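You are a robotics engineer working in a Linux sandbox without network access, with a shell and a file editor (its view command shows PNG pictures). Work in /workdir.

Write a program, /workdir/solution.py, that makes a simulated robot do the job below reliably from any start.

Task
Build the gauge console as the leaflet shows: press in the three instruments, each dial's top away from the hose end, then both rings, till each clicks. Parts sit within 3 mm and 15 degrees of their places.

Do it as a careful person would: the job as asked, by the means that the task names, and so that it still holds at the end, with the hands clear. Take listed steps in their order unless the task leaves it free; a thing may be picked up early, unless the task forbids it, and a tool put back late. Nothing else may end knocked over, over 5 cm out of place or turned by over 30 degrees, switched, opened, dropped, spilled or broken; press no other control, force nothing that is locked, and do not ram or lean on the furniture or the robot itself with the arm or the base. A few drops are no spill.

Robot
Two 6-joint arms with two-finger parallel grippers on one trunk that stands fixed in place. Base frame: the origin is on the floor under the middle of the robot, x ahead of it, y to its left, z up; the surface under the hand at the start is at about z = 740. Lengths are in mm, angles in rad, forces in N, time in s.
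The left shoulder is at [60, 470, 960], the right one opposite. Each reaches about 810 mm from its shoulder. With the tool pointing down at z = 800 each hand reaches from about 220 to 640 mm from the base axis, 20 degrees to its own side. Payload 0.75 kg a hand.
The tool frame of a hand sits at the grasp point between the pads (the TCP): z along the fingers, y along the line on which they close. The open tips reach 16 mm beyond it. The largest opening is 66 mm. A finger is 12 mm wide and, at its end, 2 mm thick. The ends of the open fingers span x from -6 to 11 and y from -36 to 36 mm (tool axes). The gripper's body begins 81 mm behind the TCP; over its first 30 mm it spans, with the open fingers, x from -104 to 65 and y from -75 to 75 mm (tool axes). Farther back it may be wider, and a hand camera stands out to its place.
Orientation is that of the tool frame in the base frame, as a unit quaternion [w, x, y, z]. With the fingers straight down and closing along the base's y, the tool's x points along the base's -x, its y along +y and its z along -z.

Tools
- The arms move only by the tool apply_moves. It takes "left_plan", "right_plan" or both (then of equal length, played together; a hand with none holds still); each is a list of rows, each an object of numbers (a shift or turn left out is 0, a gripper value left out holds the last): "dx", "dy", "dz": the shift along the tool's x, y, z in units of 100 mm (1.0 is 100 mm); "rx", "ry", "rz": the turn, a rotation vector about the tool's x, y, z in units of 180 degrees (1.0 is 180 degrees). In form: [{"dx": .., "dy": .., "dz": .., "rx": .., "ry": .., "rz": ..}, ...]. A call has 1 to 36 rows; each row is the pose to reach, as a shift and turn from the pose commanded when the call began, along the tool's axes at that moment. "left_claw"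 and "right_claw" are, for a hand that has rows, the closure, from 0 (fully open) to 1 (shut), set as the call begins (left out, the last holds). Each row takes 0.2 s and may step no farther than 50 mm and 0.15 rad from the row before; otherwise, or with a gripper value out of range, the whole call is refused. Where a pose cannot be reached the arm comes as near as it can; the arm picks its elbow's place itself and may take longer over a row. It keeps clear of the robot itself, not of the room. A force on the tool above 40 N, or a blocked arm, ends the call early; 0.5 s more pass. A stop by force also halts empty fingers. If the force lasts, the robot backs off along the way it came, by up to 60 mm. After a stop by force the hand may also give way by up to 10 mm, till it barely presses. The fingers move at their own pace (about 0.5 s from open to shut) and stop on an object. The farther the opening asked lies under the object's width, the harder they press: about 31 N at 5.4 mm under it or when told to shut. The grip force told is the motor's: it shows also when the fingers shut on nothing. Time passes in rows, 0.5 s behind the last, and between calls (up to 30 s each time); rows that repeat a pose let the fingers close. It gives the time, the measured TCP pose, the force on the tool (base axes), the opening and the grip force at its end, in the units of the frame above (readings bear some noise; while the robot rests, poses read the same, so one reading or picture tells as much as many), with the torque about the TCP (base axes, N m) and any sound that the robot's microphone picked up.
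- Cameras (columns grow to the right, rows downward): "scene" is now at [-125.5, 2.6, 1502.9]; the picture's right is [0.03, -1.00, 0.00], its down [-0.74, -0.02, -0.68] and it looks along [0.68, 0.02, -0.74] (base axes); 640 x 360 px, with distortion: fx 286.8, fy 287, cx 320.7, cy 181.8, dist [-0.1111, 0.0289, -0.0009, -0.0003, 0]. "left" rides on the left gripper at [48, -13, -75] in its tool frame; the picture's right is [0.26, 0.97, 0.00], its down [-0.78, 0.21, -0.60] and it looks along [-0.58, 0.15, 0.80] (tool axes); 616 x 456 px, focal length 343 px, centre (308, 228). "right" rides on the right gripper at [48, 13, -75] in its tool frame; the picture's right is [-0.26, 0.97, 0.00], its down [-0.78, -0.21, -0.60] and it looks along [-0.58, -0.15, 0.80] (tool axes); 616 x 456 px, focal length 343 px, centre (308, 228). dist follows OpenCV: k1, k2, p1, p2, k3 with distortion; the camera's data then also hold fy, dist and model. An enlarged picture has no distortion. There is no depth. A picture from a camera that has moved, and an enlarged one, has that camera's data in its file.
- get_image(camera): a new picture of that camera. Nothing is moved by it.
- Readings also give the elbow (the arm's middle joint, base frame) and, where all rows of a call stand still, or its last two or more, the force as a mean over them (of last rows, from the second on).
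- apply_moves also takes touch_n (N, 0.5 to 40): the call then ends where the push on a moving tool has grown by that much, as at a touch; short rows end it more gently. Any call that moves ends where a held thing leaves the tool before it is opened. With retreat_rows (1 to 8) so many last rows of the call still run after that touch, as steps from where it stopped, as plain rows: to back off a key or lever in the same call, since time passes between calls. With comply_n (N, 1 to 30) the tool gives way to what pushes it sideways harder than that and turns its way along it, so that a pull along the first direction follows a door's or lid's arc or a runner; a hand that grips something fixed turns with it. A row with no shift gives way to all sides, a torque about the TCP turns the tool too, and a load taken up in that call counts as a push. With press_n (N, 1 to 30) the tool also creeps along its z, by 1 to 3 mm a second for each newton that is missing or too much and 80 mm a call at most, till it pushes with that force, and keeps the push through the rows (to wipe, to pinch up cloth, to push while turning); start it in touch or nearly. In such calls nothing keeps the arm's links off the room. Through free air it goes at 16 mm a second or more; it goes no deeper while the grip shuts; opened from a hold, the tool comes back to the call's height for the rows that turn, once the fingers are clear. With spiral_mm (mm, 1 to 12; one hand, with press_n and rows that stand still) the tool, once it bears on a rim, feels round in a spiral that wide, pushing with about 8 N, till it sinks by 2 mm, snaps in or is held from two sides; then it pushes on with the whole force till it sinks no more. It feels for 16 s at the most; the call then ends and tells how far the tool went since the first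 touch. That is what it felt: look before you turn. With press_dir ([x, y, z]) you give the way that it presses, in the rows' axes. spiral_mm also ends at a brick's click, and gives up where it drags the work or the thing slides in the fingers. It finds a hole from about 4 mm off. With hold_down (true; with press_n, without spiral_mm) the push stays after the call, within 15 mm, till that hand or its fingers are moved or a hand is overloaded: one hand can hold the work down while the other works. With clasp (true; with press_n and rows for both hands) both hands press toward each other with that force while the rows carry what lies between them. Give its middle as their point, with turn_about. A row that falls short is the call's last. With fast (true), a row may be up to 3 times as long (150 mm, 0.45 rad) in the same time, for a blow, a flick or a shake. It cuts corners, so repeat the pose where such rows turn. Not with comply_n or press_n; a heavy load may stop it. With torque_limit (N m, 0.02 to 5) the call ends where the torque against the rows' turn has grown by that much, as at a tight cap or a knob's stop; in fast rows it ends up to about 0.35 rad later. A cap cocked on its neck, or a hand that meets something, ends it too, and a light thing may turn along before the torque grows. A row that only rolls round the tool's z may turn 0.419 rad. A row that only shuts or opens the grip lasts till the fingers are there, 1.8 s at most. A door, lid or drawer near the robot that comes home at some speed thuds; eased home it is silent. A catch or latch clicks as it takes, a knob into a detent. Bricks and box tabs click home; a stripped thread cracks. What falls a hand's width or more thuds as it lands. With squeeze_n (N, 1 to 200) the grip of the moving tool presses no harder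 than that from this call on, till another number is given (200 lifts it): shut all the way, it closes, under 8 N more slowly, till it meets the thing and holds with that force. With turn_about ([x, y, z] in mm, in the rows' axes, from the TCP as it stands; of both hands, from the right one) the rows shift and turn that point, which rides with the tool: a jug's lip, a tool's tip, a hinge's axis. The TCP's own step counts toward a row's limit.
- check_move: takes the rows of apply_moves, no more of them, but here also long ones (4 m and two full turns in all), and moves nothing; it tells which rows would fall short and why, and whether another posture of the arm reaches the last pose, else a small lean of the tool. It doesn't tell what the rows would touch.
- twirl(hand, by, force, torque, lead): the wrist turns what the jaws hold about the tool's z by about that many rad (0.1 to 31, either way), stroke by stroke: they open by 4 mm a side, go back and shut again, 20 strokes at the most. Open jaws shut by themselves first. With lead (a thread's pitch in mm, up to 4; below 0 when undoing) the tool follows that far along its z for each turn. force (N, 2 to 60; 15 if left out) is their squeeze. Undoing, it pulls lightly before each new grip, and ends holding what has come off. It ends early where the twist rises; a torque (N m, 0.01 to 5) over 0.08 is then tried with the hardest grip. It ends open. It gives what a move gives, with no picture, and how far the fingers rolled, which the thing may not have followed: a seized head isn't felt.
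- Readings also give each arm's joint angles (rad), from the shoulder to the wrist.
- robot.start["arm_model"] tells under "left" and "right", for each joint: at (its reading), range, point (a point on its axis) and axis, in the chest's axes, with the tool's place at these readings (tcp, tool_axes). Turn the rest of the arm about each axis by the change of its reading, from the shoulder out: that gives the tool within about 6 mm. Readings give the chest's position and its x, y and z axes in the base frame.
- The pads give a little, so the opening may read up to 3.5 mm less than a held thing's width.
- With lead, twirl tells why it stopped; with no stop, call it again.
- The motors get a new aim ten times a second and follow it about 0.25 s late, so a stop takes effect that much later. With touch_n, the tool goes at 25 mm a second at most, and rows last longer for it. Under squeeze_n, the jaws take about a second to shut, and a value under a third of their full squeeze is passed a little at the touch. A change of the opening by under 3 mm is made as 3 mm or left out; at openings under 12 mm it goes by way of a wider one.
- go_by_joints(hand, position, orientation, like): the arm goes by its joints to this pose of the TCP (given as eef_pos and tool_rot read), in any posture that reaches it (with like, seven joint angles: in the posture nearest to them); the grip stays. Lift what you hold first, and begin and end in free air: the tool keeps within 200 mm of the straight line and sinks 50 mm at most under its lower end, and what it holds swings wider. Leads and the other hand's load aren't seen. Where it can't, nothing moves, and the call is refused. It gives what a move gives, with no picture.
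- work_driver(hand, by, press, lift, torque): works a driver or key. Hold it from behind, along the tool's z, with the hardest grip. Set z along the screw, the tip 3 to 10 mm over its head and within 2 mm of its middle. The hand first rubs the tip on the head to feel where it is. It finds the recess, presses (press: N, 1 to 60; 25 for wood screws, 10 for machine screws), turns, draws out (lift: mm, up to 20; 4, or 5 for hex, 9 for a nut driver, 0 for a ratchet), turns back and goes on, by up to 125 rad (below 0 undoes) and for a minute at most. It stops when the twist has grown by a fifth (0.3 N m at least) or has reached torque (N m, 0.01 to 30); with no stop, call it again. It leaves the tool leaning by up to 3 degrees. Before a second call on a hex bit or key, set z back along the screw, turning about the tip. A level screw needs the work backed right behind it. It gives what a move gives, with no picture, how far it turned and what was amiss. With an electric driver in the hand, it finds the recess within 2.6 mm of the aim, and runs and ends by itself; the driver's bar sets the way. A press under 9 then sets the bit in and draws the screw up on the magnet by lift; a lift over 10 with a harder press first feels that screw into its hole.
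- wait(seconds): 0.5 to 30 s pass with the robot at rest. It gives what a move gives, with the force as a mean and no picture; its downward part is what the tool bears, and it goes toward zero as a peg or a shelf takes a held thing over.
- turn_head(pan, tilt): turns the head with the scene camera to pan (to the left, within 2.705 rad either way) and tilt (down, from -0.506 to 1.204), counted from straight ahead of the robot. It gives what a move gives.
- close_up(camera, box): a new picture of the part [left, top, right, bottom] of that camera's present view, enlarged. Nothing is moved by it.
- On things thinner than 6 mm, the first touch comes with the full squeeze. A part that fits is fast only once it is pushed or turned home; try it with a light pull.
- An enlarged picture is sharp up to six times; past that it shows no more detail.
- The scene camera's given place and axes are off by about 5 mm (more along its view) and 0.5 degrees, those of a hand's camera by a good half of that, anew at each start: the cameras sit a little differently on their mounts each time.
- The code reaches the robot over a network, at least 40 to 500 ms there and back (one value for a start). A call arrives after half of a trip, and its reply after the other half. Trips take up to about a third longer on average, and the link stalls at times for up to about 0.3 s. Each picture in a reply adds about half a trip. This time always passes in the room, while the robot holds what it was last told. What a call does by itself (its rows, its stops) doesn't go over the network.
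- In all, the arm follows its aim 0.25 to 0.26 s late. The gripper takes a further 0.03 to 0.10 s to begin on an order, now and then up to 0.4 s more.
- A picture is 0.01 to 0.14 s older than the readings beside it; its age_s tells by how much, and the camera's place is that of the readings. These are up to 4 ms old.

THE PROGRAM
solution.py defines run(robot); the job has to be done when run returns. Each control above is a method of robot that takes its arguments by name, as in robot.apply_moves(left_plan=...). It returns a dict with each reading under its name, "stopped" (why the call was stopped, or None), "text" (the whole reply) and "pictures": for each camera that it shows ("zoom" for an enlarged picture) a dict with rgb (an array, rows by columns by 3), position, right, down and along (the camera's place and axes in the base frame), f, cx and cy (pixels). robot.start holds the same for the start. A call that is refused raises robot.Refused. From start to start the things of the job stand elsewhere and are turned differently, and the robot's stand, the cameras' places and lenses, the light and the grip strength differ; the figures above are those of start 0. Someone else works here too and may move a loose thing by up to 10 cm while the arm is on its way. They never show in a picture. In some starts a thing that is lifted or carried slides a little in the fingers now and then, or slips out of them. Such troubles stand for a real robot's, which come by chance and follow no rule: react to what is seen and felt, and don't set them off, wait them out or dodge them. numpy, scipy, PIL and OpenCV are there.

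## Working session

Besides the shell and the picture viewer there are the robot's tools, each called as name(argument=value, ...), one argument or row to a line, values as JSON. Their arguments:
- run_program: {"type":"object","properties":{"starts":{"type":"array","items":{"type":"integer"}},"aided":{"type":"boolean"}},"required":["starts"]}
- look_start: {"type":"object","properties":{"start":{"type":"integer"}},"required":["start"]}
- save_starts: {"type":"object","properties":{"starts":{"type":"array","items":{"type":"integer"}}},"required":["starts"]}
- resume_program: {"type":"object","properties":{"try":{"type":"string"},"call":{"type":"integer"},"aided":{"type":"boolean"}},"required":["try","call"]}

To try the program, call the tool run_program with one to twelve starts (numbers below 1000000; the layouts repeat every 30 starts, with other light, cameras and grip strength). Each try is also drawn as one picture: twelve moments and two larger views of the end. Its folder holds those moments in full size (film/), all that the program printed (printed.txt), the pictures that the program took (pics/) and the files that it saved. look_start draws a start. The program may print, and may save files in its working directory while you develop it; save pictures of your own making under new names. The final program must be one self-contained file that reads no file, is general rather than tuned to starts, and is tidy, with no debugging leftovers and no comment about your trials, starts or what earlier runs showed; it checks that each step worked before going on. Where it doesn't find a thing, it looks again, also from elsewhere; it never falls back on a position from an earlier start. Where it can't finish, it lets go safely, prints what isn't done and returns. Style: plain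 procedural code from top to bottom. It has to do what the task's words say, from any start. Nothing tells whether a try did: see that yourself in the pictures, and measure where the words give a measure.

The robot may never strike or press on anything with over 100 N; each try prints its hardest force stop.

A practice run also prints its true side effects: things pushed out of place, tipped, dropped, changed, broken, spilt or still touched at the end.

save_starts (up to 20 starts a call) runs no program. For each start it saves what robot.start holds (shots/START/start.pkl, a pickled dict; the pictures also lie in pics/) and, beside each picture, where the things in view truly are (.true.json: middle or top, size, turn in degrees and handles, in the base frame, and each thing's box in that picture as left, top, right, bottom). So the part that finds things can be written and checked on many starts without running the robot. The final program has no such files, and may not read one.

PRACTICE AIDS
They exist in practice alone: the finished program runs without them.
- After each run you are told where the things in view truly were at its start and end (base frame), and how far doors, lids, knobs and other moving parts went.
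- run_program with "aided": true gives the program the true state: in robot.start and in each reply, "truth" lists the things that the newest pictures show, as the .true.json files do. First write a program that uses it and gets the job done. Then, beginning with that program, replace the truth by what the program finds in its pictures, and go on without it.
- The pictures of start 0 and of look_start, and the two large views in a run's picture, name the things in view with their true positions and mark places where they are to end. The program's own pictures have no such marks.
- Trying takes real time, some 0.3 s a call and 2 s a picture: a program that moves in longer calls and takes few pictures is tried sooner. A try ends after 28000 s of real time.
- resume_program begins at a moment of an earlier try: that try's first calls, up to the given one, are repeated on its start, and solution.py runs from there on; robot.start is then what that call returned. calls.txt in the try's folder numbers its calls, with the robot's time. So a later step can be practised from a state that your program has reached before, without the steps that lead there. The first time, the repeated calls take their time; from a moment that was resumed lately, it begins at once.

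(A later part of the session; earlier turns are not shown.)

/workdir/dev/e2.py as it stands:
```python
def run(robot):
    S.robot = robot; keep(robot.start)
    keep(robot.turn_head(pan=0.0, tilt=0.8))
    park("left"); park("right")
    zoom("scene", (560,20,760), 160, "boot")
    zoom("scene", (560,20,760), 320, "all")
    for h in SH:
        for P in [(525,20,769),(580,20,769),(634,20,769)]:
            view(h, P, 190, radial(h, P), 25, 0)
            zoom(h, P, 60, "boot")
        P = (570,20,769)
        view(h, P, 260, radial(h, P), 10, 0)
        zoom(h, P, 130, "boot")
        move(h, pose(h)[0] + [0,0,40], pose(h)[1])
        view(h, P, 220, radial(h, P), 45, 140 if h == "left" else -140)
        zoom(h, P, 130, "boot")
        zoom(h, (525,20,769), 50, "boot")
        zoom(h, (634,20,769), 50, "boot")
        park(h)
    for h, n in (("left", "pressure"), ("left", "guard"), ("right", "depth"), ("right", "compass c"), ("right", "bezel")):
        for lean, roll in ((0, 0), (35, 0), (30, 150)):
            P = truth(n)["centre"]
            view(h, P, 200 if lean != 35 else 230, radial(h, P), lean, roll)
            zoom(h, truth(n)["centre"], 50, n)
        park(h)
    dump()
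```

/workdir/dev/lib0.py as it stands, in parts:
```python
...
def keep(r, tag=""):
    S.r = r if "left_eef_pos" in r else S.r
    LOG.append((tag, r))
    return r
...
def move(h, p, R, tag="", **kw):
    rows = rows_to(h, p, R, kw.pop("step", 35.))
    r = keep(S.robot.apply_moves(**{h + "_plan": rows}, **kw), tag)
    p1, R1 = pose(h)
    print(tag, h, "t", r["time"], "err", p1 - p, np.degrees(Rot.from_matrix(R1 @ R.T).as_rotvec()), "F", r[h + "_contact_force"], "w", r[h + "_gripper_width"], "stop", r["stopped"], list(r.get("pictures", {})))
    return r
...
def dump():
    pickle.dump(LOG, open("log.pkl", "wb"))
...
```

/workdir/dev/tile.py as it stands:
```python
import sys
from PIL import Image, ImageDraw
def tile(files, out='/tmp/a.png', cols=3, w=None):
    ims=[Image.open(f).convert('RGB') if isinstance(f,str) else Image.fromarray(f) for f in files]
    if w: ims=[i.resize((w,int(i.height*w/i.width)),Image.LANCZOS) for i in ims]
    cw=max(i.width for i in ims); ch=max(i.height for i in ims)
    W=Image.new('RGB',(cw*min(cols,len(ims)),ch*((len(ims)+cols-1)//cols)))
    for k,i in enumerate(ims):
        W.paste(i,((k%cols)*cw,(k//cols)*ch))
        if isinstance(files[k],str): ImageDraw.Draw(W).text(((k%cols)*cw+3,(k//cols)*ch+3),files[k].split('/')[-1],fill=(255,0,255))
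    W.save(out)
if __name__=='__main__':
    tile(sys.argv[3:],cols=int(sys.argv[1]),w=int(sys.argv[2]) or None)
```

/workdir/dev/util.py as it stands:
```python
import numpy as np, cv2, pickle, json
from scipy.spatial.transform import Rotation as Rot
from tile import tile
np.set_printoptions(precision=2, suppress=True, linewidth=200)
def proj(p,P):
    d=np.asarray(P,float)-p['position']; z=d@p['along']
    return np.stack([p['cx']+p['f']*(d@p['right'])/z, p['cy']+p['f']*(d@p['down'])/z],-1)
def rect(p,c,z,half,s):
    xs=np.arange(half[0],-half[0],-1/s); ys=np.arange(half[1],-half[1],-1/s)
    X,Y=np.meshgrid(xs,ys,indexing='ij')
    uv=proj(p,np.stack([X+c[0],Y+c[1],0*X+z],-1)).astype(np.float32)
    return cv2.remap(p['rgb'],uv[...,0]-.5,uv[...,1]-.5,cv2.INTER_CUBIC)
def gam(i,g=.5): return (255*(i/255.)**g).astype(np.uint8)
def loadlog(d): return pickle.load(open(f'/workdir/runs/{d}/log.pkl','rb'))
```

View /tmp/a.png

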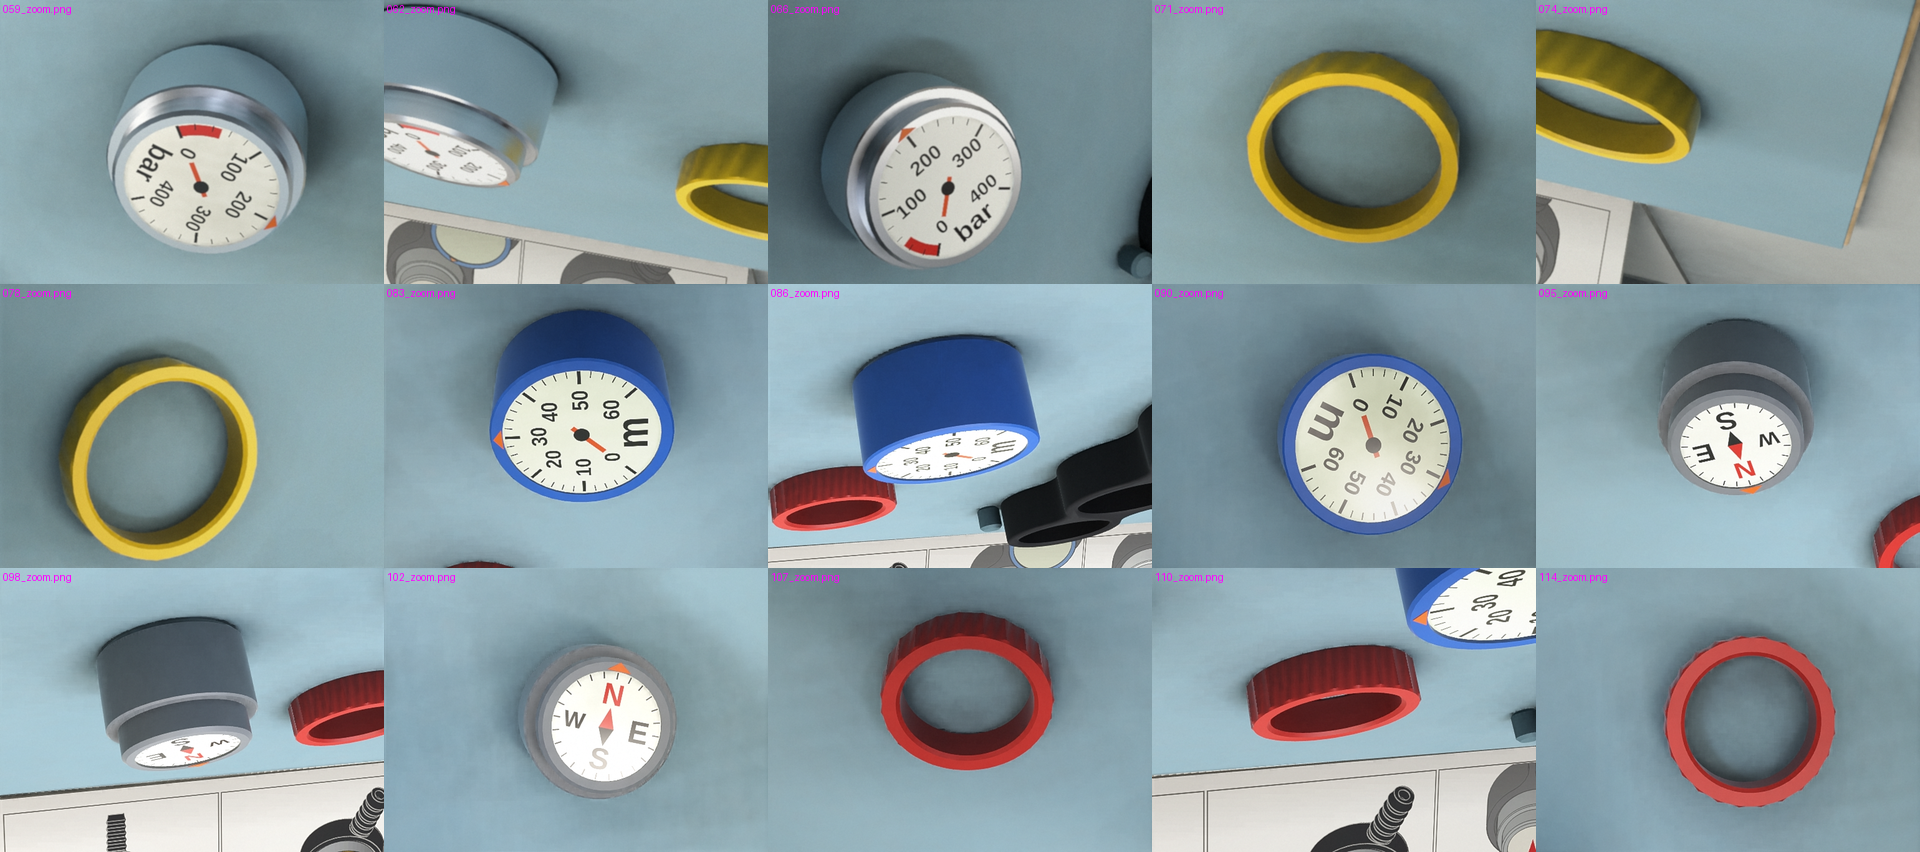

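```bash
cd /workdir/dev; cat > vis0.py <<'EOF'
import numpy as np, cv2
from scipy.spatial.transform import Rotation as Rot
def frame(R=np.eye(3), t=(0,0,0)):
    T=np.eye(4); T[:3,:3]=R; T[:3,3]=t; return T
def apply(T,P): return np.asarray(P,float)@T[:3,:3].T+T[:3,3]
def nudge(T,x):
    return frame(Rot.from_rotvec(x[3:]).as_matrix()@T[:3,:3], T[:3,3]+x[:3])
def cam_of(p):
    U,_,V=np.linalg.svd(np.array([p['right'],p['down'],p['along']]).T); return frame(U@V,p['position'])
def project(p,P):
    Q=apply(np.linalg.inv(cam_of(p)),P)
    return Q[...,:2]/Q[...,2:]*p['f']+[p['cx']-.5,p['cy']-.5]
def sample(img,uv):
    sh=uv.shape[:-1]; uv=uv.reshape(-1,sh[-1],2).astype(np.float32)
    return cv2.remap(img,uv[...,0],uv[...,1],cv2.INTER_LINEAR,borderMode=cv2.BORDER_REPLICATE).reshape(sh+img.shape[2:])
def unwrap(p,T,z,r0,r1,s=12,n=720):
    a=np.linspace(0,2*np.pi,n,endpoint=False); r=np.arange(r0,r1,1/s)
    P=np.stack([np.outer(r,np.cos(a)),np.outer(r,np.sin(a)),np.full((len(r),n),z)],-1)
    return sample(p['rgb'],project(p,apply(T,P)))
def circle(r,z,c=(0,0),n=90):
    a=np.linspace(0,2*np.pi,n,endpoint=False); u=np.c_[np.cos(a),np.sin(a),0*a]
    return u*r+[c[0],c[1],z],u,np.cross([0,0,1],u)
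def normals(p,T,P,t,out):
    uv=project(p,apply(T,P)); d=project(p,apply(T,P+.1*t))-uv
    n=np.c_[d[:,1],-d[:,0]]; n/=np.linalg.norm(n,axis=1,keepdims=True)+1e-12
    o=project(p,apply(T,P+.1*out))-uv
    return uv,n*np.sign((n*o).sum(1))[:,None]
def search(p,uv,n,L,w):
    img=p.setdefault('blur',cv2.GaussianBlur(np.sqrt(p['rgb'].astype(np.float32)*255),(0,0),.8))
    s=np.arange(-L-1,L+1.01,.5); t=np.c_[-n[:,1],n[:,0]]
    pr=sum(sample(img,uv[:,None]+s[:,None]*n[:,None]+k*t[:,None]) for k in (-1.5,0,1.5))/3
    g=(pr[:,:-2]-pr[:,2:]); s=s[1:-1]
    m=np.linalg.norm(g,axis=2)*((g*w[:,None]).sum(2)>=0)
    k=np.argmax((m*np.exp(-.5*(s/L)**2))[:,1:-1],1)+1; i=np.arange(len(k))
    a,b,c=m[i,k-1],m[i,k],m[i,k+1]
    d=s[k]+.25*np.clip((a-c)/np.minimum(a-2*b+c,-1e-6),-2,2)
    H,W=img.shape[:2]
    return d,b*((uv>3).all(1)&(uv<[W-4,H-4]).all(1))
EOF
cat > m1.py <<'EOF'
from util import *
from vis0 import *
from scipy.optimize import least_squares
L=loadlog('006_start1')
V=[];last=None
for t,r in L:
    if 'left_eef_pos' in r: last=r
    if 'zoom' in r.get('pictures',{}): V.append((t,r['pictures']['zoom'],last))
POS={'pressure':(530,145,-40),'depth':(510,-100,-155),'compass c':(565,-175,-60),'guard':(590,225,90),'bezel':(610,-95,90),'boot':(524,20,0)}
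WH=np.array([1,1,1.]); 
def edges(name,D,cam):
    E=[]
    def add(r,z,side,w,out,c=(0,0),mask=None,g=''):
        P,u,t=circle(r,z,c); f=((cam-P)*u).sum(1)/np.linalg.norm((cam-P)[:,:2],axis=1)
        k=np.ones(len(P),bool) if side==0 else f*side>0.15
        if mask is not None: k&=mask(P,u)
        E.append((P[k],t[k],(u*out)[k],np.tile(w,(k.sum(),1)),[g]*k.sum()))
    def sides(r,z0,z1,w,c=(0,0),g='side'):
        d=cam[:2]-c; a=np.arctan2(d[1],d[0]); 
        if np.linalg.norm(d)<r*1.2: return
        b=np.arccos(r/np.linalg.norm(d))
        for s in (-1,1):
            u=np.array([np.cos(a+s*b),np.sin(a+s*b),0]); z=np.linspace(z0,z1,8)
            E.append((u*r+np.c_[0*z+c[0],0*z+c[1],z],np.tile([0,0,1.],(8,1)),np.tile(u,(8,1)),np.tile(w,(8,1)),[g]*8))
    Z=0*WH
    if name=='boot':
        C=[0,D['c1'],D['c2']]
        for i in range(3):
            m=lambda P,u:((u[:,0]<.45)|(i==2))&((u[:,0]>-.45)|((i==0)&(u[:,0]>-.6)))
            add([31.5,28.5,25.5][i]-D['rt'],18,-1,-WH,1,(C[i],0),m,'top')
            add([31.5,28.5,25.5][i]-D['rb'],0,1,-WH,1,(C[i],0),m,'bot')
            add([26,23,20][i]+D['ri'],D['zi'],-1,-WH,1,(C[i],0),None,'in')
            add([26,23,20][i]+D['rf'],D['zf'],-1,WH,1,(C[i],0),lambda P,u:((cam-P)*u).sum(1)<-.6*np.linalg.norm((cam-P)[:,:2],axis=1),'floor')
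    elif name in('guard','bezel'):
        w=np.array([1,.5,-1.5]) if name=='guard' else np.array([1,-.5,-.5])
        add(D['rt'],11,-1,w,1,g='top'); add(D['rb'],0,1,w,1,g='bot'); add(D['ri'],11,1,w,-1,g='in'); 
        add(D['rj'],0,-1,w,-1,mask=lambda P,u:np.linalg.norm((P+(cam-P)*11/cam[2])[:,:2],axis=1)<D['ri']-1,g='inb'); sides(D['R'],2,9,w)
    else:
        H=24 if name=='depth' else 29; R={'depth':23,'pressure':26,'compass c':20}[name]
        add(D['rd'],D['zd'],0,WH,1,g='dial'); add(D['rb'],0,1,Z,1,g='bot'); add(D['rt'],H,-1,Z,1,g='top'); sides(R,2,18,Z)
    return [np.concatenate([e[k] for e in E]) for k in range(5)]
DIM={'boot':dict(c1=58,c2=110.5,rt=.5,rb=.5,ri=.5,zi=17.5,rf=.5,zf=7),'guard':dict(rt=27.5,rb=27.5,ri=23.3,rj=23.3,R=28),'bezel':dict(rt=22,rb=22,ri=17.3,rj=17.3,R=22.5),
 'pressure':dict(rd=20,zd=29,rb=25.7,rt=22.5),'depth':dict(rd=19.5,zd=24,rb=22.7,rt=22.5),'compass c':dict(rd=14.5,zd=29,rb=19.7,rt=16.7)}
def coarse(p,T,name):
    img=cv2.GaussianBlur(np.sqrt(p['rgb'].astype(np.float32)*255),(0,0),4)
    gx,gy=cv2.Sobel(img,-1,1,0),cv2.Sobel(img,-1,0,1)
    C=cam_of(p); best=(-1e9,)
    for sc in (.88,.94,1,1.06,1.12):
      for roll in (-.07,0,.07) if name=='boot' else (0,):
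        T1=frame(Rot.from_rotvec(C[:3,2]*roll).as_matrix()@T[:3,:3],C[:3,3]+(T[:3,3]-C[:3,3])*sc)
        P,t,o,w,_=edges(name,DIM[name],apply(np.linalg.inv(T1),C[:3,3])); uv,n=normals(p,T1,P,t,o)
        k=slice(None,None,2); uv,n,w=uv[k],n[k],w[k]
        s=np.stack(np.meshgrid(np.arange(-260,261,6),np.arange(-260,261,6)),-1).reshape(-1,2)
        q=uv[None]+s[:,None]; g=-(sample(gx,q)*n[:,:1]+sample(gy,q)*n[:,1:])
        m=np.minimum(np.linalg.norm(g,axis=2),40)*((g*w).sum(2)>=0)*((q>0).all(2)&(q<[615,455]).all(2))
        m=m.mean(1); j=m.argmax()
        if m[j]>best[0]: best=(m[j],T1,s[j])
    _,T1,s=best; Q=apply(np.linalg.inv(C),T1[:3,3]); Q2=Q+np.r_[s*Q[2]/p['f'],0]
    rv=np.cross(Q,Q2)/np.linalg.norm(Q)/np.linalg.norm(Q2)
    return C@frame(Rot.from_rotvec(rv).as_matrix())@np.linalg.inv(C)@T1
def fit(p,T,name,Ls=(14,10,6,4,3,3)):
    for Lk in Ls:
        P,t,o,w,g=edges(name,DIM[name],apply(np.linalg.inv(T),p['position'])); uv,n=normals(p,T,P,t,o)
        d,s=search(p,uv,n,Lk,w); tgt=uv+n*d[:,None]; wt=np.minimum(s/8,1)
        f=lambda x:np.r_[wt*((project(p,apply(nudge(T,x),P))-tgt)*n).sum(1),x[3:]*10,x[:3]*.02]
        x=least_squares(f,np.zeros(6),loss='cauchy',f_scale=Lk/5,x_scale=[1,1,1,.02,.02,.02]).x; T=nudge(T,x)
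    return T,P,tgt,n,wt,g
if __name__=='__main__':
    R=[];ims=[]
    for name,p,rd in V:
        if name=='all': continue
        x,y,a=POS[name]; T0=frame(Rot.from_euler('z',a,degrees=True).as_matrix(),(x,y,751))
        T=coarse(p,T0,name); T,P,tgt,n,wt,g=fit(p,T,name)
        im=gam(p['rgb'],.7).copy()
        for q in project(p,apply(T,P)): cv2.circle(im,tuple(int(round(v)) for v in q),2,(255,0,255),-1)
        ims.append(im); R.append((name,p,rd,T0,T))
    tile(ims,cols=6,w=308); pickle.dump(R,open('/tmp/fits.pkl','wb'))
EOF
time python3 m1.py
```

```text
real	0m51.210s
user	0m52.380s
sys	0m2.432s
```

View /tmp/a.png

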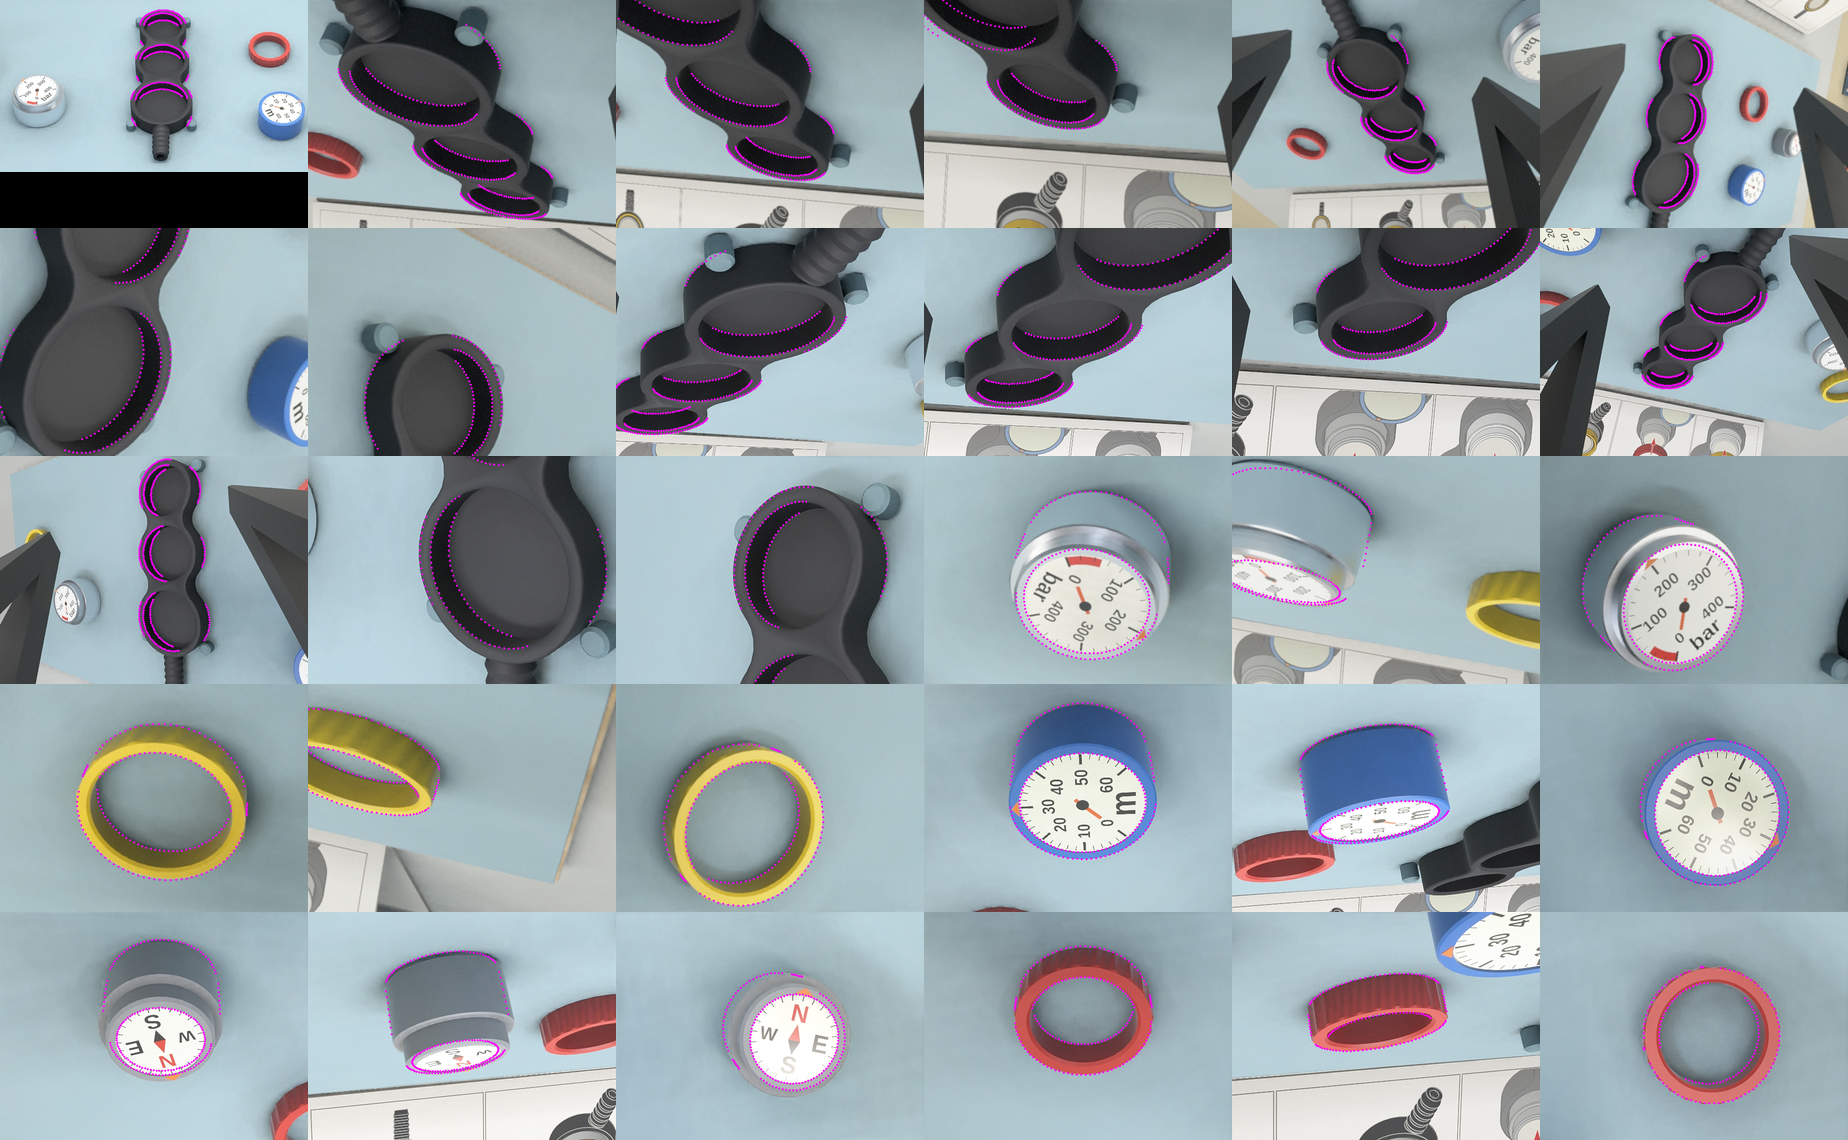

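```bash
cd /workdir/dev; cat > m2.py <<'EOF'
from m1 import *
import copy
R=pickle.load(open('/tmp/fits.pkl','rb'))
DIM['pressure'].update(rd=20.6,rt=22.6); DIM['compass c'].update(rd=15.2,rt=17.2)
out=[]
for name in DIM:
    views=[list(v) for v in R if v[0]==name]
    keys=[k for k in DIM[name] if k!='R']
    for it,Lk in enumerate((12,8,6,4,3,3,3,2.5)):
        obs=[]
        for v in views:
            p,T=v[1],v[4]; cam=apply(np.linalg.inv(T),p['position'])
            P,t,o,w,g=edges(name,DIM[name],cam); uv,n=normals(p,T,P,t,o); d,s=search(p,uv,n,Lk,w)
            J=[]
            for k in keys:
                for e in (1e-4,-1e-4,1e-6):
                    D=dict(DIM[name]); D[k]+=e; P2=edges(name,D,cam)[0]
                    if len(P2)==len(P): break
                J.append((P2-P)/e)
            obs.append((p,T,P,np.array(J),uv+n*d[:,None],n,np.minimum(s/8,1),g))
        def f(x):
            r=[x[:len(keys)]*1.5]
            for i,(p,T,P,J,tgt,n,wt,g) in enumerate(obs):
                y=x[len(keys)+6*i:][:6]
                r.append(wt*((project(p,apply(nudge(T,y),P+np.tensordot(x[:len(keys)],J,1)))-tgt)*n).sum(1)); r.append(np.r_[y[:3]*.02,y[3:]*5])
            return np.concatenate(r)
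        x=least_squares(f,np.zeros(len(keys)+6*len(obs)),loss='cauchy',f_scale=Lk/6,x_scale=np.r_[np.ones(len(keys)),np.tile([1,1,1,.02,.02,.02],len(obs))],max_nfev=15).x
        for i,k in enumerate(keys): DIM[name][k]+=x[i]
        for i,v in enumerate(views): v[4]=nudge(v[4],x[len(keys)+6*i:][:6])
    print(name,{k:round(float(v),2) for k,v in DIM[name].items()},'med res',np.median(abs(f(x))).round(2))
    for v in views:
        _,p,rd,T0,T=v; C=cam_of(p); E=T0@np.linalg.inv(T); h='left' if np.linalg.norm(np.array(rd['left_eef_pos'])-C[:3,3])<100 else 'right'
        print('   ',h,'dpos cam',(E@C)[:3,3]-C[:3,3],'dtcp',apply(E,rd[h+'_eef_pos'])-rd[h+'_eef_pos'],'drot',np.degrees(Rot.from_matrix(E[:3,:3]).as_rotvec()),'q',np.array(rd[h+'_joint angles'])[[0,1,3,4,5,6]])
    out+=views
pickle.dump(out,open('/tmp/fits2.pkl','wb'))
ims=[]
for name,k in (('pressure',2),('depth',2),('compass c',2),('pressure',0),('depth',0),('compass c',0)):
    _,p,rd,T0,T=[v for v in out if v[0]==name][k]
    xs=np.arange(-26,26,.1); X,Y=np.meshgrid(xs,-xs)
    ims.append(sample(p['rgb'],project(p,apply(T,np.stack([X,Y,0*X+DIM[name]['zd']],-1)))))
tile(ims)
EOF
time python3 m2.py
```

```text
boot {'c1': 59.83, 'c2': 113.63, 'rt': -0.16, 'rb': -0.24, 'ri': 0.86, 'zi': 17.27, 'rf': 0.96, 'zf': 6.25} med res 0.08
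    right dpos cam [-30.33  -0.8   11.53] dtcp [-24.98   3.66  13.8 ] drot [ 0.25 -0.42  0.24] q [0.41 0.04 1.9  0.01 1.21 0.  ]
    left dpos cam [-3.05 11.52  5.01] dtcp [-0.33 14.94  5.71] drot [-6.59  3.61  8.01] q [ 0.8   0.63  1.56 -0.03  0.53  0.06]
    left dpos cam [-1.62 12.33  5.66] dtcp [ 0.33 14.81  6.37] drot [-7.14  3.51  7.31] q [ 0.74  0.76  1.3  -0.02  0.63  0.04]
    left dpos cam [11.02 29.57  6.36] dtcp [ 7.71 23.11  7.19] drot [-7.41  3.76 -0.32] q [ 0.69  0.92  1.   -0.02  0.8   0.03]
    left dpos cam [-6.27 11.23 10.89] dtcp [-7.99  8.24 10.95] drot [-6.98  4.14  5.63] q [ 0.77  0.7   1.15 -0.01  1.13  0.04]
    left dpos cam [11.54 38.47  9.92] dtcp [15.8  29.53 17.46] drot [-7.51  2.67  7.42] q [ 0.59  0.66  1.35  0.29  0.33 -2.8 ]
    left dpos cam [18.06 35.5   8.36] dtcp [20.13 26.84 15.58] drot [-7.16  3.78  6.59] q [ 0.59  0.66  1.35  0.29  0.33 -2.8 ]
    left dpos cam [82.31 38.66  8.85] dtcp [60.89 34.24 16.43] drot [ -6.73   4.78 -16.21] q [ 0.59  0.66  1.35  0.29  0.33 -2.8 ]
    right dpos cam [-8.01  2.53  3.56] dtcp [-5.99  1.22  4.99] drot [ 1.31 -0.37 -2.19] q [ 0.84  0.72  1.4  -0.04  0.61  0.05]
    right dpos cam [-6.56  2.84  3.46] dtcp [-4.39  1.21  5.04] drot [ 1.3  -0.55 -2.34] q [ 0.78  0.85  1.11 -0.02  0.73  0.03]
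    right dpos cam [-5.03  3.19  3.54] dtcp [-2.69  1.15  5.16] drot [ 1.18 -0.7  -2.58] q [ 0.73  1.06  0.71 -0.01  0.94  0.03]
    right dpos cam [-8.01  2.17  4.96] dtcp [-5.17  0.42  6.46] drot [ 0.68 -1.16 -2.64] q [ 0.82  0.81  0.96 -0.01  1.21  0.05]
    right dpos cam [-2.64 -1.97  9.35] dtcp [-1.23 -0.42 10.52] drot [ 1.2   0.2  -1.72] q [ 0.64  0.76  1.18  0.25  0.41 -2.75]
    right dpos cam [-3.63 -4.29  5.86] dtcp [-1.82 -2.08  7.55] drot [ 1.7   0.89 -2.99] q [ 0.64  0.76  1.18  0.25  0.41 -2.75]
    right dpos cam [-1.56 -4.55  6.4 ] dtcp [-0.53 -2.07  8.34] drot [ 1.98  0.12 -1.2 ] q [ 0.64  0.76  1.18  0.25  0.41 -2.75]
guard {'rt': 28.2, 'rb': 27.89, 'ri': 23.84, 'rj': 24.34, 'R': 28.0} med res 0.22
    left dpos cam [-2.53  1.58 10.35] dtcp [-5.26 -0.94  8.94] drot [-7.49  3.08  9.02] q [ 0.46  0.67  1.28 -0.    1.19  0.04]
    left dpos cam [40.5  87.27  3.51] dtcp [30.95 65.85  3.28] drot [ -5.28   2.5  -13.93] q [ 0.49  0.43  2.09 -0.44  0.07  0.5 ]
    left dpos cam [24.63 21.12  6.97] dtcp [19.8  12.3  11.96] drot [-6.78  1.74 -3.49] q [ 0.34  0.59  1.47  0.09  0.55 -2.79]
bezel {'rt': 22.34, 'rb': 21.89, 'ri': 17.67, 'rj': 17.86, 'R': 22.5} med res 0.24
    right dpos cam [-6.06 35.42  6.55] dtcp [-3.21 20.16  6.36] drot [ -0.56   0.1  -16.86] q [ 0.63  1.09  0.49 -0.    1.56  0.03]
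    right dpos cam [-2.35 -0.8   4.35] dtcp [-2.54  0.07  4.87] drot [1.38 0.28 0.04] q [ 0.65  0.6   1.79 -0.19  0.17  0.23]
    right dpos cam [-16.59  -3.79   7.47] dtcp [-13.59   0.85   7.24] drot [ 1.22  0.28 21.72] q [ 0.64  0.96  0.72 -0.02  0.92  2.65]
pressure {'rd': 22.03, 'zd': 28.93, 'rb': 25.37, 'rt': 22.0} med res 0.15
    left dpos cam [-5.53 -1.07  3.28] dtcp [-6.37 -2.63  3.11] drot [-7.38  2.87 10.1 ] q [ 0.64  0.62  1.33 -0.    1.18  0.04]
    left dpos cam [100.28 106.39  -5.27] dtcp [71.72 72.28 -2.42] drot [ -5.84   2.48 -28.9 ] q [ 0.66  0.39  2.14 -0.53  0.06  0.58]
    left dpos cam [43.77  2.57  1.16] dtcp [29.11 -1.49  6.9 ] drot [ -6.85   4.07 -14.63] q [ 0.51  0.54  1.53  0.1   0.54 -2.79]
depth {'rd': 19.76, 'zd': 24.23, 'rb': 22.12, 'rt': 23.13} med res 0.35
    right dpos cam [-0.   -2.29  1.82] dtcp [ 1.44 -1.28  3.06] drot [ 0.18 -1.43  0.96] q [ 0.72  0.67  1.27 -0.    1.2   0.04]
    right dpos cam [ 49.26 -58.32   0.33] dtcp [ 29.11 -34.69   2.24] drot [ 2.02  0.04 20.8 ] q [ 0.74  0.4   2.12 -0.42  0.07  0.47]
    right dpos cam [  6.23 -12.48   9.58] dtcp [ 3.38 -4.31  8.67] drot [ 5.81  1.11 -8.25] q [ 0.73  0.6   1.39 -0.04  0.61  2.67]
compass c {'rd': 13.9, 'zd': 29.8, 'rb': 19.44, 'rt': 16.51} med res 0.31
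    right dpos cam [-6.57  8.42  2.71] dtcp [-3.18  4.28  4.38] drot [-0.27 -1.96 -4.3 ] q [ 0.56  0.66  1.27 -0.01  1.21  0.04]
    right dpos cam [-9.37  4.35 20.6 ] dtcp [-10.64   2.41  16.51] drot [-1.73  2.4  -0.6 ] q [ 0.58  0.41  2.11 -0.44  0.07  0.49]
    right dpos cam [-3.78  7.78  5.56] dtcp [-3.15  7.16  5.69] drot [-0.45 -0.3   0.85] q [ 0.57  0.61  1.37 -0.03  0.62  2.66]
real	0m26.938s
user	0m44.322s
sys	0m0.687s
```

View /tmp/a.png

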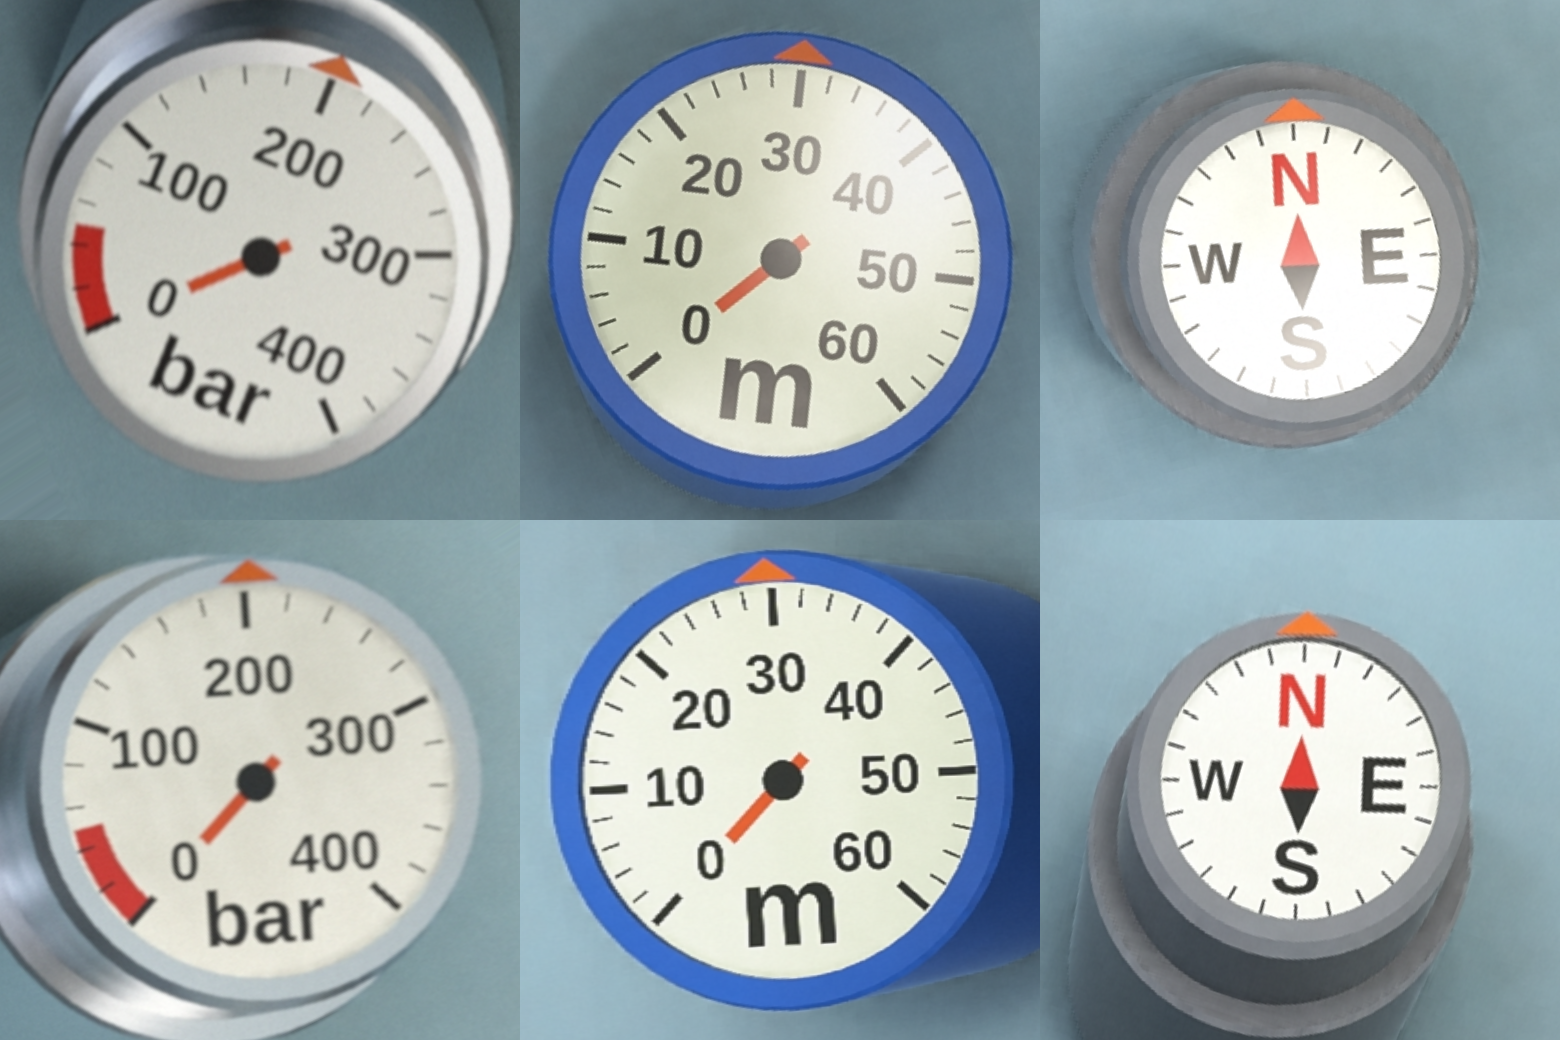

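```bash
cd /workdir/dev; cat > m3.py <<'EOF'
from m1 import *
L=loadlog('006_start1'); AM=L[0][1]['arm_model']
IDX=[0,1,3,4,5,6]
def fk(h,q):
    m=AM[h]; T=np.eye(4)
    for i,a in zip(IDX,q):
        w=np.array(m['axis'][i]); w=w/np.linalg.norm(w); R=Rot.from_rotvec(w*(a-m['at'][i])).as_matrix(); c=np.array(m['point'][i])
        T=T@frame(R,c-R@c)
    U,_,V=np.linalg.svd(np.array(m['tool_axes']).T)
    return frame(t=(0,0,960))@T@frame(U@V,m['tcp'])
def read(r,h):
    q=r[h+'_tool_rot']; return frame(Rot.from_quat(q[1:]+q[:1]).as_matrix(),r[h+'_eef_pos'])
def diff(A,B): return np.r_[A[:3,3]-B[:3,3],np.degrees(Rot.from_matrix(A[:3,:3]@B[:3,:3].T).as_rotvec())]
E=np.array([diff(fk(h,np.array(r[h+'_joint angles'])[IDX]),read(r,h)) for t,r in L if 'left_eef_pos' in r for h in ('left','right')])
print('fk vs read',E.mean(0),E.std(0),abs(E).max(0))
R=pickle.load(open('/tmp/fits2.pkl','rb'))
for h in ('left','right'):
    V=[v for v in R[1:] if np.linalg.norm(np.array(v[2][h+'_eef_pos'])-v[1]['position'])<100]
    if h=='left': V=[v for i,v in enumerate(V) if i not in(2,6)]
    print('mount',np.array([diff(np.linalg.inv(read(v[2],h))@cam_of(v[1]),np.eye(4)) for v in V[:3]]))
    def f(x,show=False):
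        out=[x[:6]/np.radians(3),x[6:9]/3,x[9:12]/np.radians(.3),x[12:15]/np.radians(1.5)*sag]
        for name,p,rd,T0,T in V:
            q=np.array(rd[h+'_joint angles'])[IDX]; C=cam_of(p); M=np.linalg.inv(read(rd,h))@C
            X=np.linalg.inv(C)@T
            if name=='boot': X[:3,3]*=110/113.63; T0=frame(t=(525,20,751))
            F=fk(h,q); dq=x[:6].copy(); e=np.array(rd[h+'_elbow']); s=np.array([60,470 if h=='left' else -470,960])
            dq[1]+=x[12]*np.linalg.norm((F[:3,3]-s)[:2])/600; dq[2]+=x[13]*np.linalg.norm((F[:3,3]-e)[:2])/400; dq[4]+=x[14]*np.linalg.norm(F[:2,2])
            W=fk(h,q+dq)@nudge(M,x[6:12])@X; d=diff(W,T0)
            if name!='boot': d[3:]=np.r_[np.degrees(np.cross([0,0,1],W[:3,2]))[:2],0]
            if show: print('  ',name,d)
            out.append(d/[2,2,2,.7,.7,.7]/(1 if name=='boot' else 2))
        return np.concatenate(out)
    sag=1
    x=least_squares(f,np.zeros(15),loss='soft_l1').x; print(h,np.degrees(x[:6]),x[6:9],np.degrees(x[9:])); f(x,True)
EOF
python3 m3.py
```

```text
fk vs read [ 0.   -0.04  0.05 -0.   -0.01  0.01] [0.25 0.32 0.35 0.07 0.07 0.06] [0.74 1.01 1.21 0.17 0.2  0.18]
mount [[ 47.29 -12.24 -73.72 -31.37 -24.05  72.76]
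 [ 46.32 -12.55 -74.68 -31.22 -23.98  72.46]
 [ 47.7  -12.92 -75.03 -31.05 -23.71  72.47]]
left [-2.69 -1.63  1.42  8.13 -1.67  0.74] [4.58 0.18 0.13] [-0.01 -0.21 -0.01  0.38  0.42 -0.42]
   boot [-0.89  1.95  0.06  0.65  0.18  0.09]
   boot [ 0.14 -0.1   1.63  0.46  0.2  -0.01]
   boot [ 0.52 -1.07 -0.6   0.23  0.23  0.19]
   boot [ 0.46 -0.1  -0.08  0.57  0.56 -0.18]
   boot [ 0.7   0.56  0.75  0.31 -0.51  0.73]
   guard [ 2.05 -2.08 -2.82  0.2  -1.28  0.  ]
   guard [ 2.95 -2.59  0.6  -0.02 -0.34  0.  ]
   guard [-1.68 -3.61 -2.79 -0.5   0.18  0.  ]
   pressure [-0.4  -0.58  1.25  0.38  0.12  0.  ]
   pressure [-0.5   0.19  0.01  0.76  1.77  0.  ]
   pressure [-1.41 -1.49  0.31  0.49 -0.04  0.  ]
mount [[ 48.79  12.26 -73.79 -25.85 -33.49 100.63]
 [ 49.21  12.46 -74.24 -25.86 -33.41 100.84]
 [ 49.03  12.03 -74.67 -25.74 -33.41 100.72]]
right [ 0.49 -1.03  0.65 -0.94 -1.25  3.5 ] [ 0.    0.77 -0.62] [ 0.1  -0.05  0.02  0.71 -0.15  0.07]
   boot [-1.6  -0.87  1.06 -0.14  0.05  0.1 ]
   boot [-0.63 -0.89  0.54 -0.13  0.19  0.02]
   boot [-0.28 -0.4   0.03 -0.2   0.3   0.07]
   boot [-1.02 -0.3   0.55 -0.16  0.17 -0.08]
   boot [-0.14  0.29 -0.07  0.47  0.23 -0.  ]
   boot [ 0.6  -0.76  1.41 -0.04 -0.47  1.26]
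   boot [-0.41  0.47  1.17 -0.31  0.33 -0.52]
   bezel [ 3.55  1.28 -2.78  0.45 -1.47  0.  ]
   bezel [ 1.36  2.05 -0.23  0.45 -0.27  0.  ]
   bezel [ 1.19 -0.97 -5.5   0.07 -0.14  0.  ]
   depth [ 1.2  -0.21 -1.25 -0.1  -0.05  0.  ]
   depth [-0.31  0.35  0.83  0.09  0.63  0.  ]
   depth [ 0.85 -1.71 -4.05 -4.21 -1.4   0.  ]
   compass c [ 2.86  0.7  -2.85  0.24  0.44  0.  ]
   compass c [11.12  4.31 -4.42  3.67 -2.46  0.  ]
   compass c [ 0.79 -0.11 -4.28  1.9   0.13  0.  ]
```

```bash
cd /workdir/dev; cat > m4.py <<'EOF'
from m1 import *
out=pickle.load(open('/tmp/fits2.pkl','rb'))
ims=[]
for name,k in (('pressure',0),('depth',1),('compass c',1),('pressure',1),('guard',1),('bezel',1)):
    _,p,rd,T0,T=[v for v in out if v[0]==name][k]
    c=apply(np.linalg.inv(T),p['position']); u=np.array([-c[1],c[0],0])/np.linalg.norm(c[:2])
    X,Z=np.meshgrid(np.arange(-30,30,.1),np.arange(40,-12,-.1))
    im=sample(gam(p['rgb'],.8),project(p,apply(T,X[...,None]*u+Z[...,None]*[0,0,1]))).copy()
    for z in range(-10,40,5):
        for x in range(-30,31,5): cv2.drawMarker(im,(int((x+30)*10),int((40-z)*10)),(255,0,255),0,5)
        cv2.putText(im,str(z),(0,int((40-z)*10)),0,.4,(0,0,0))
    ims.append(im)
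tile(ims)
I=np.array([pickle.load(open(f'../shots/{s}/start.pkl','rb'))['pictures']['left']['rgb'] for s in range(30)])
tile([gam(I.mean(0),.5),gam(I[3],.5),gam(I[11],.5)],'/tmp/b.png')
EOF
python3 m4.py
```

```text
(no output)
```

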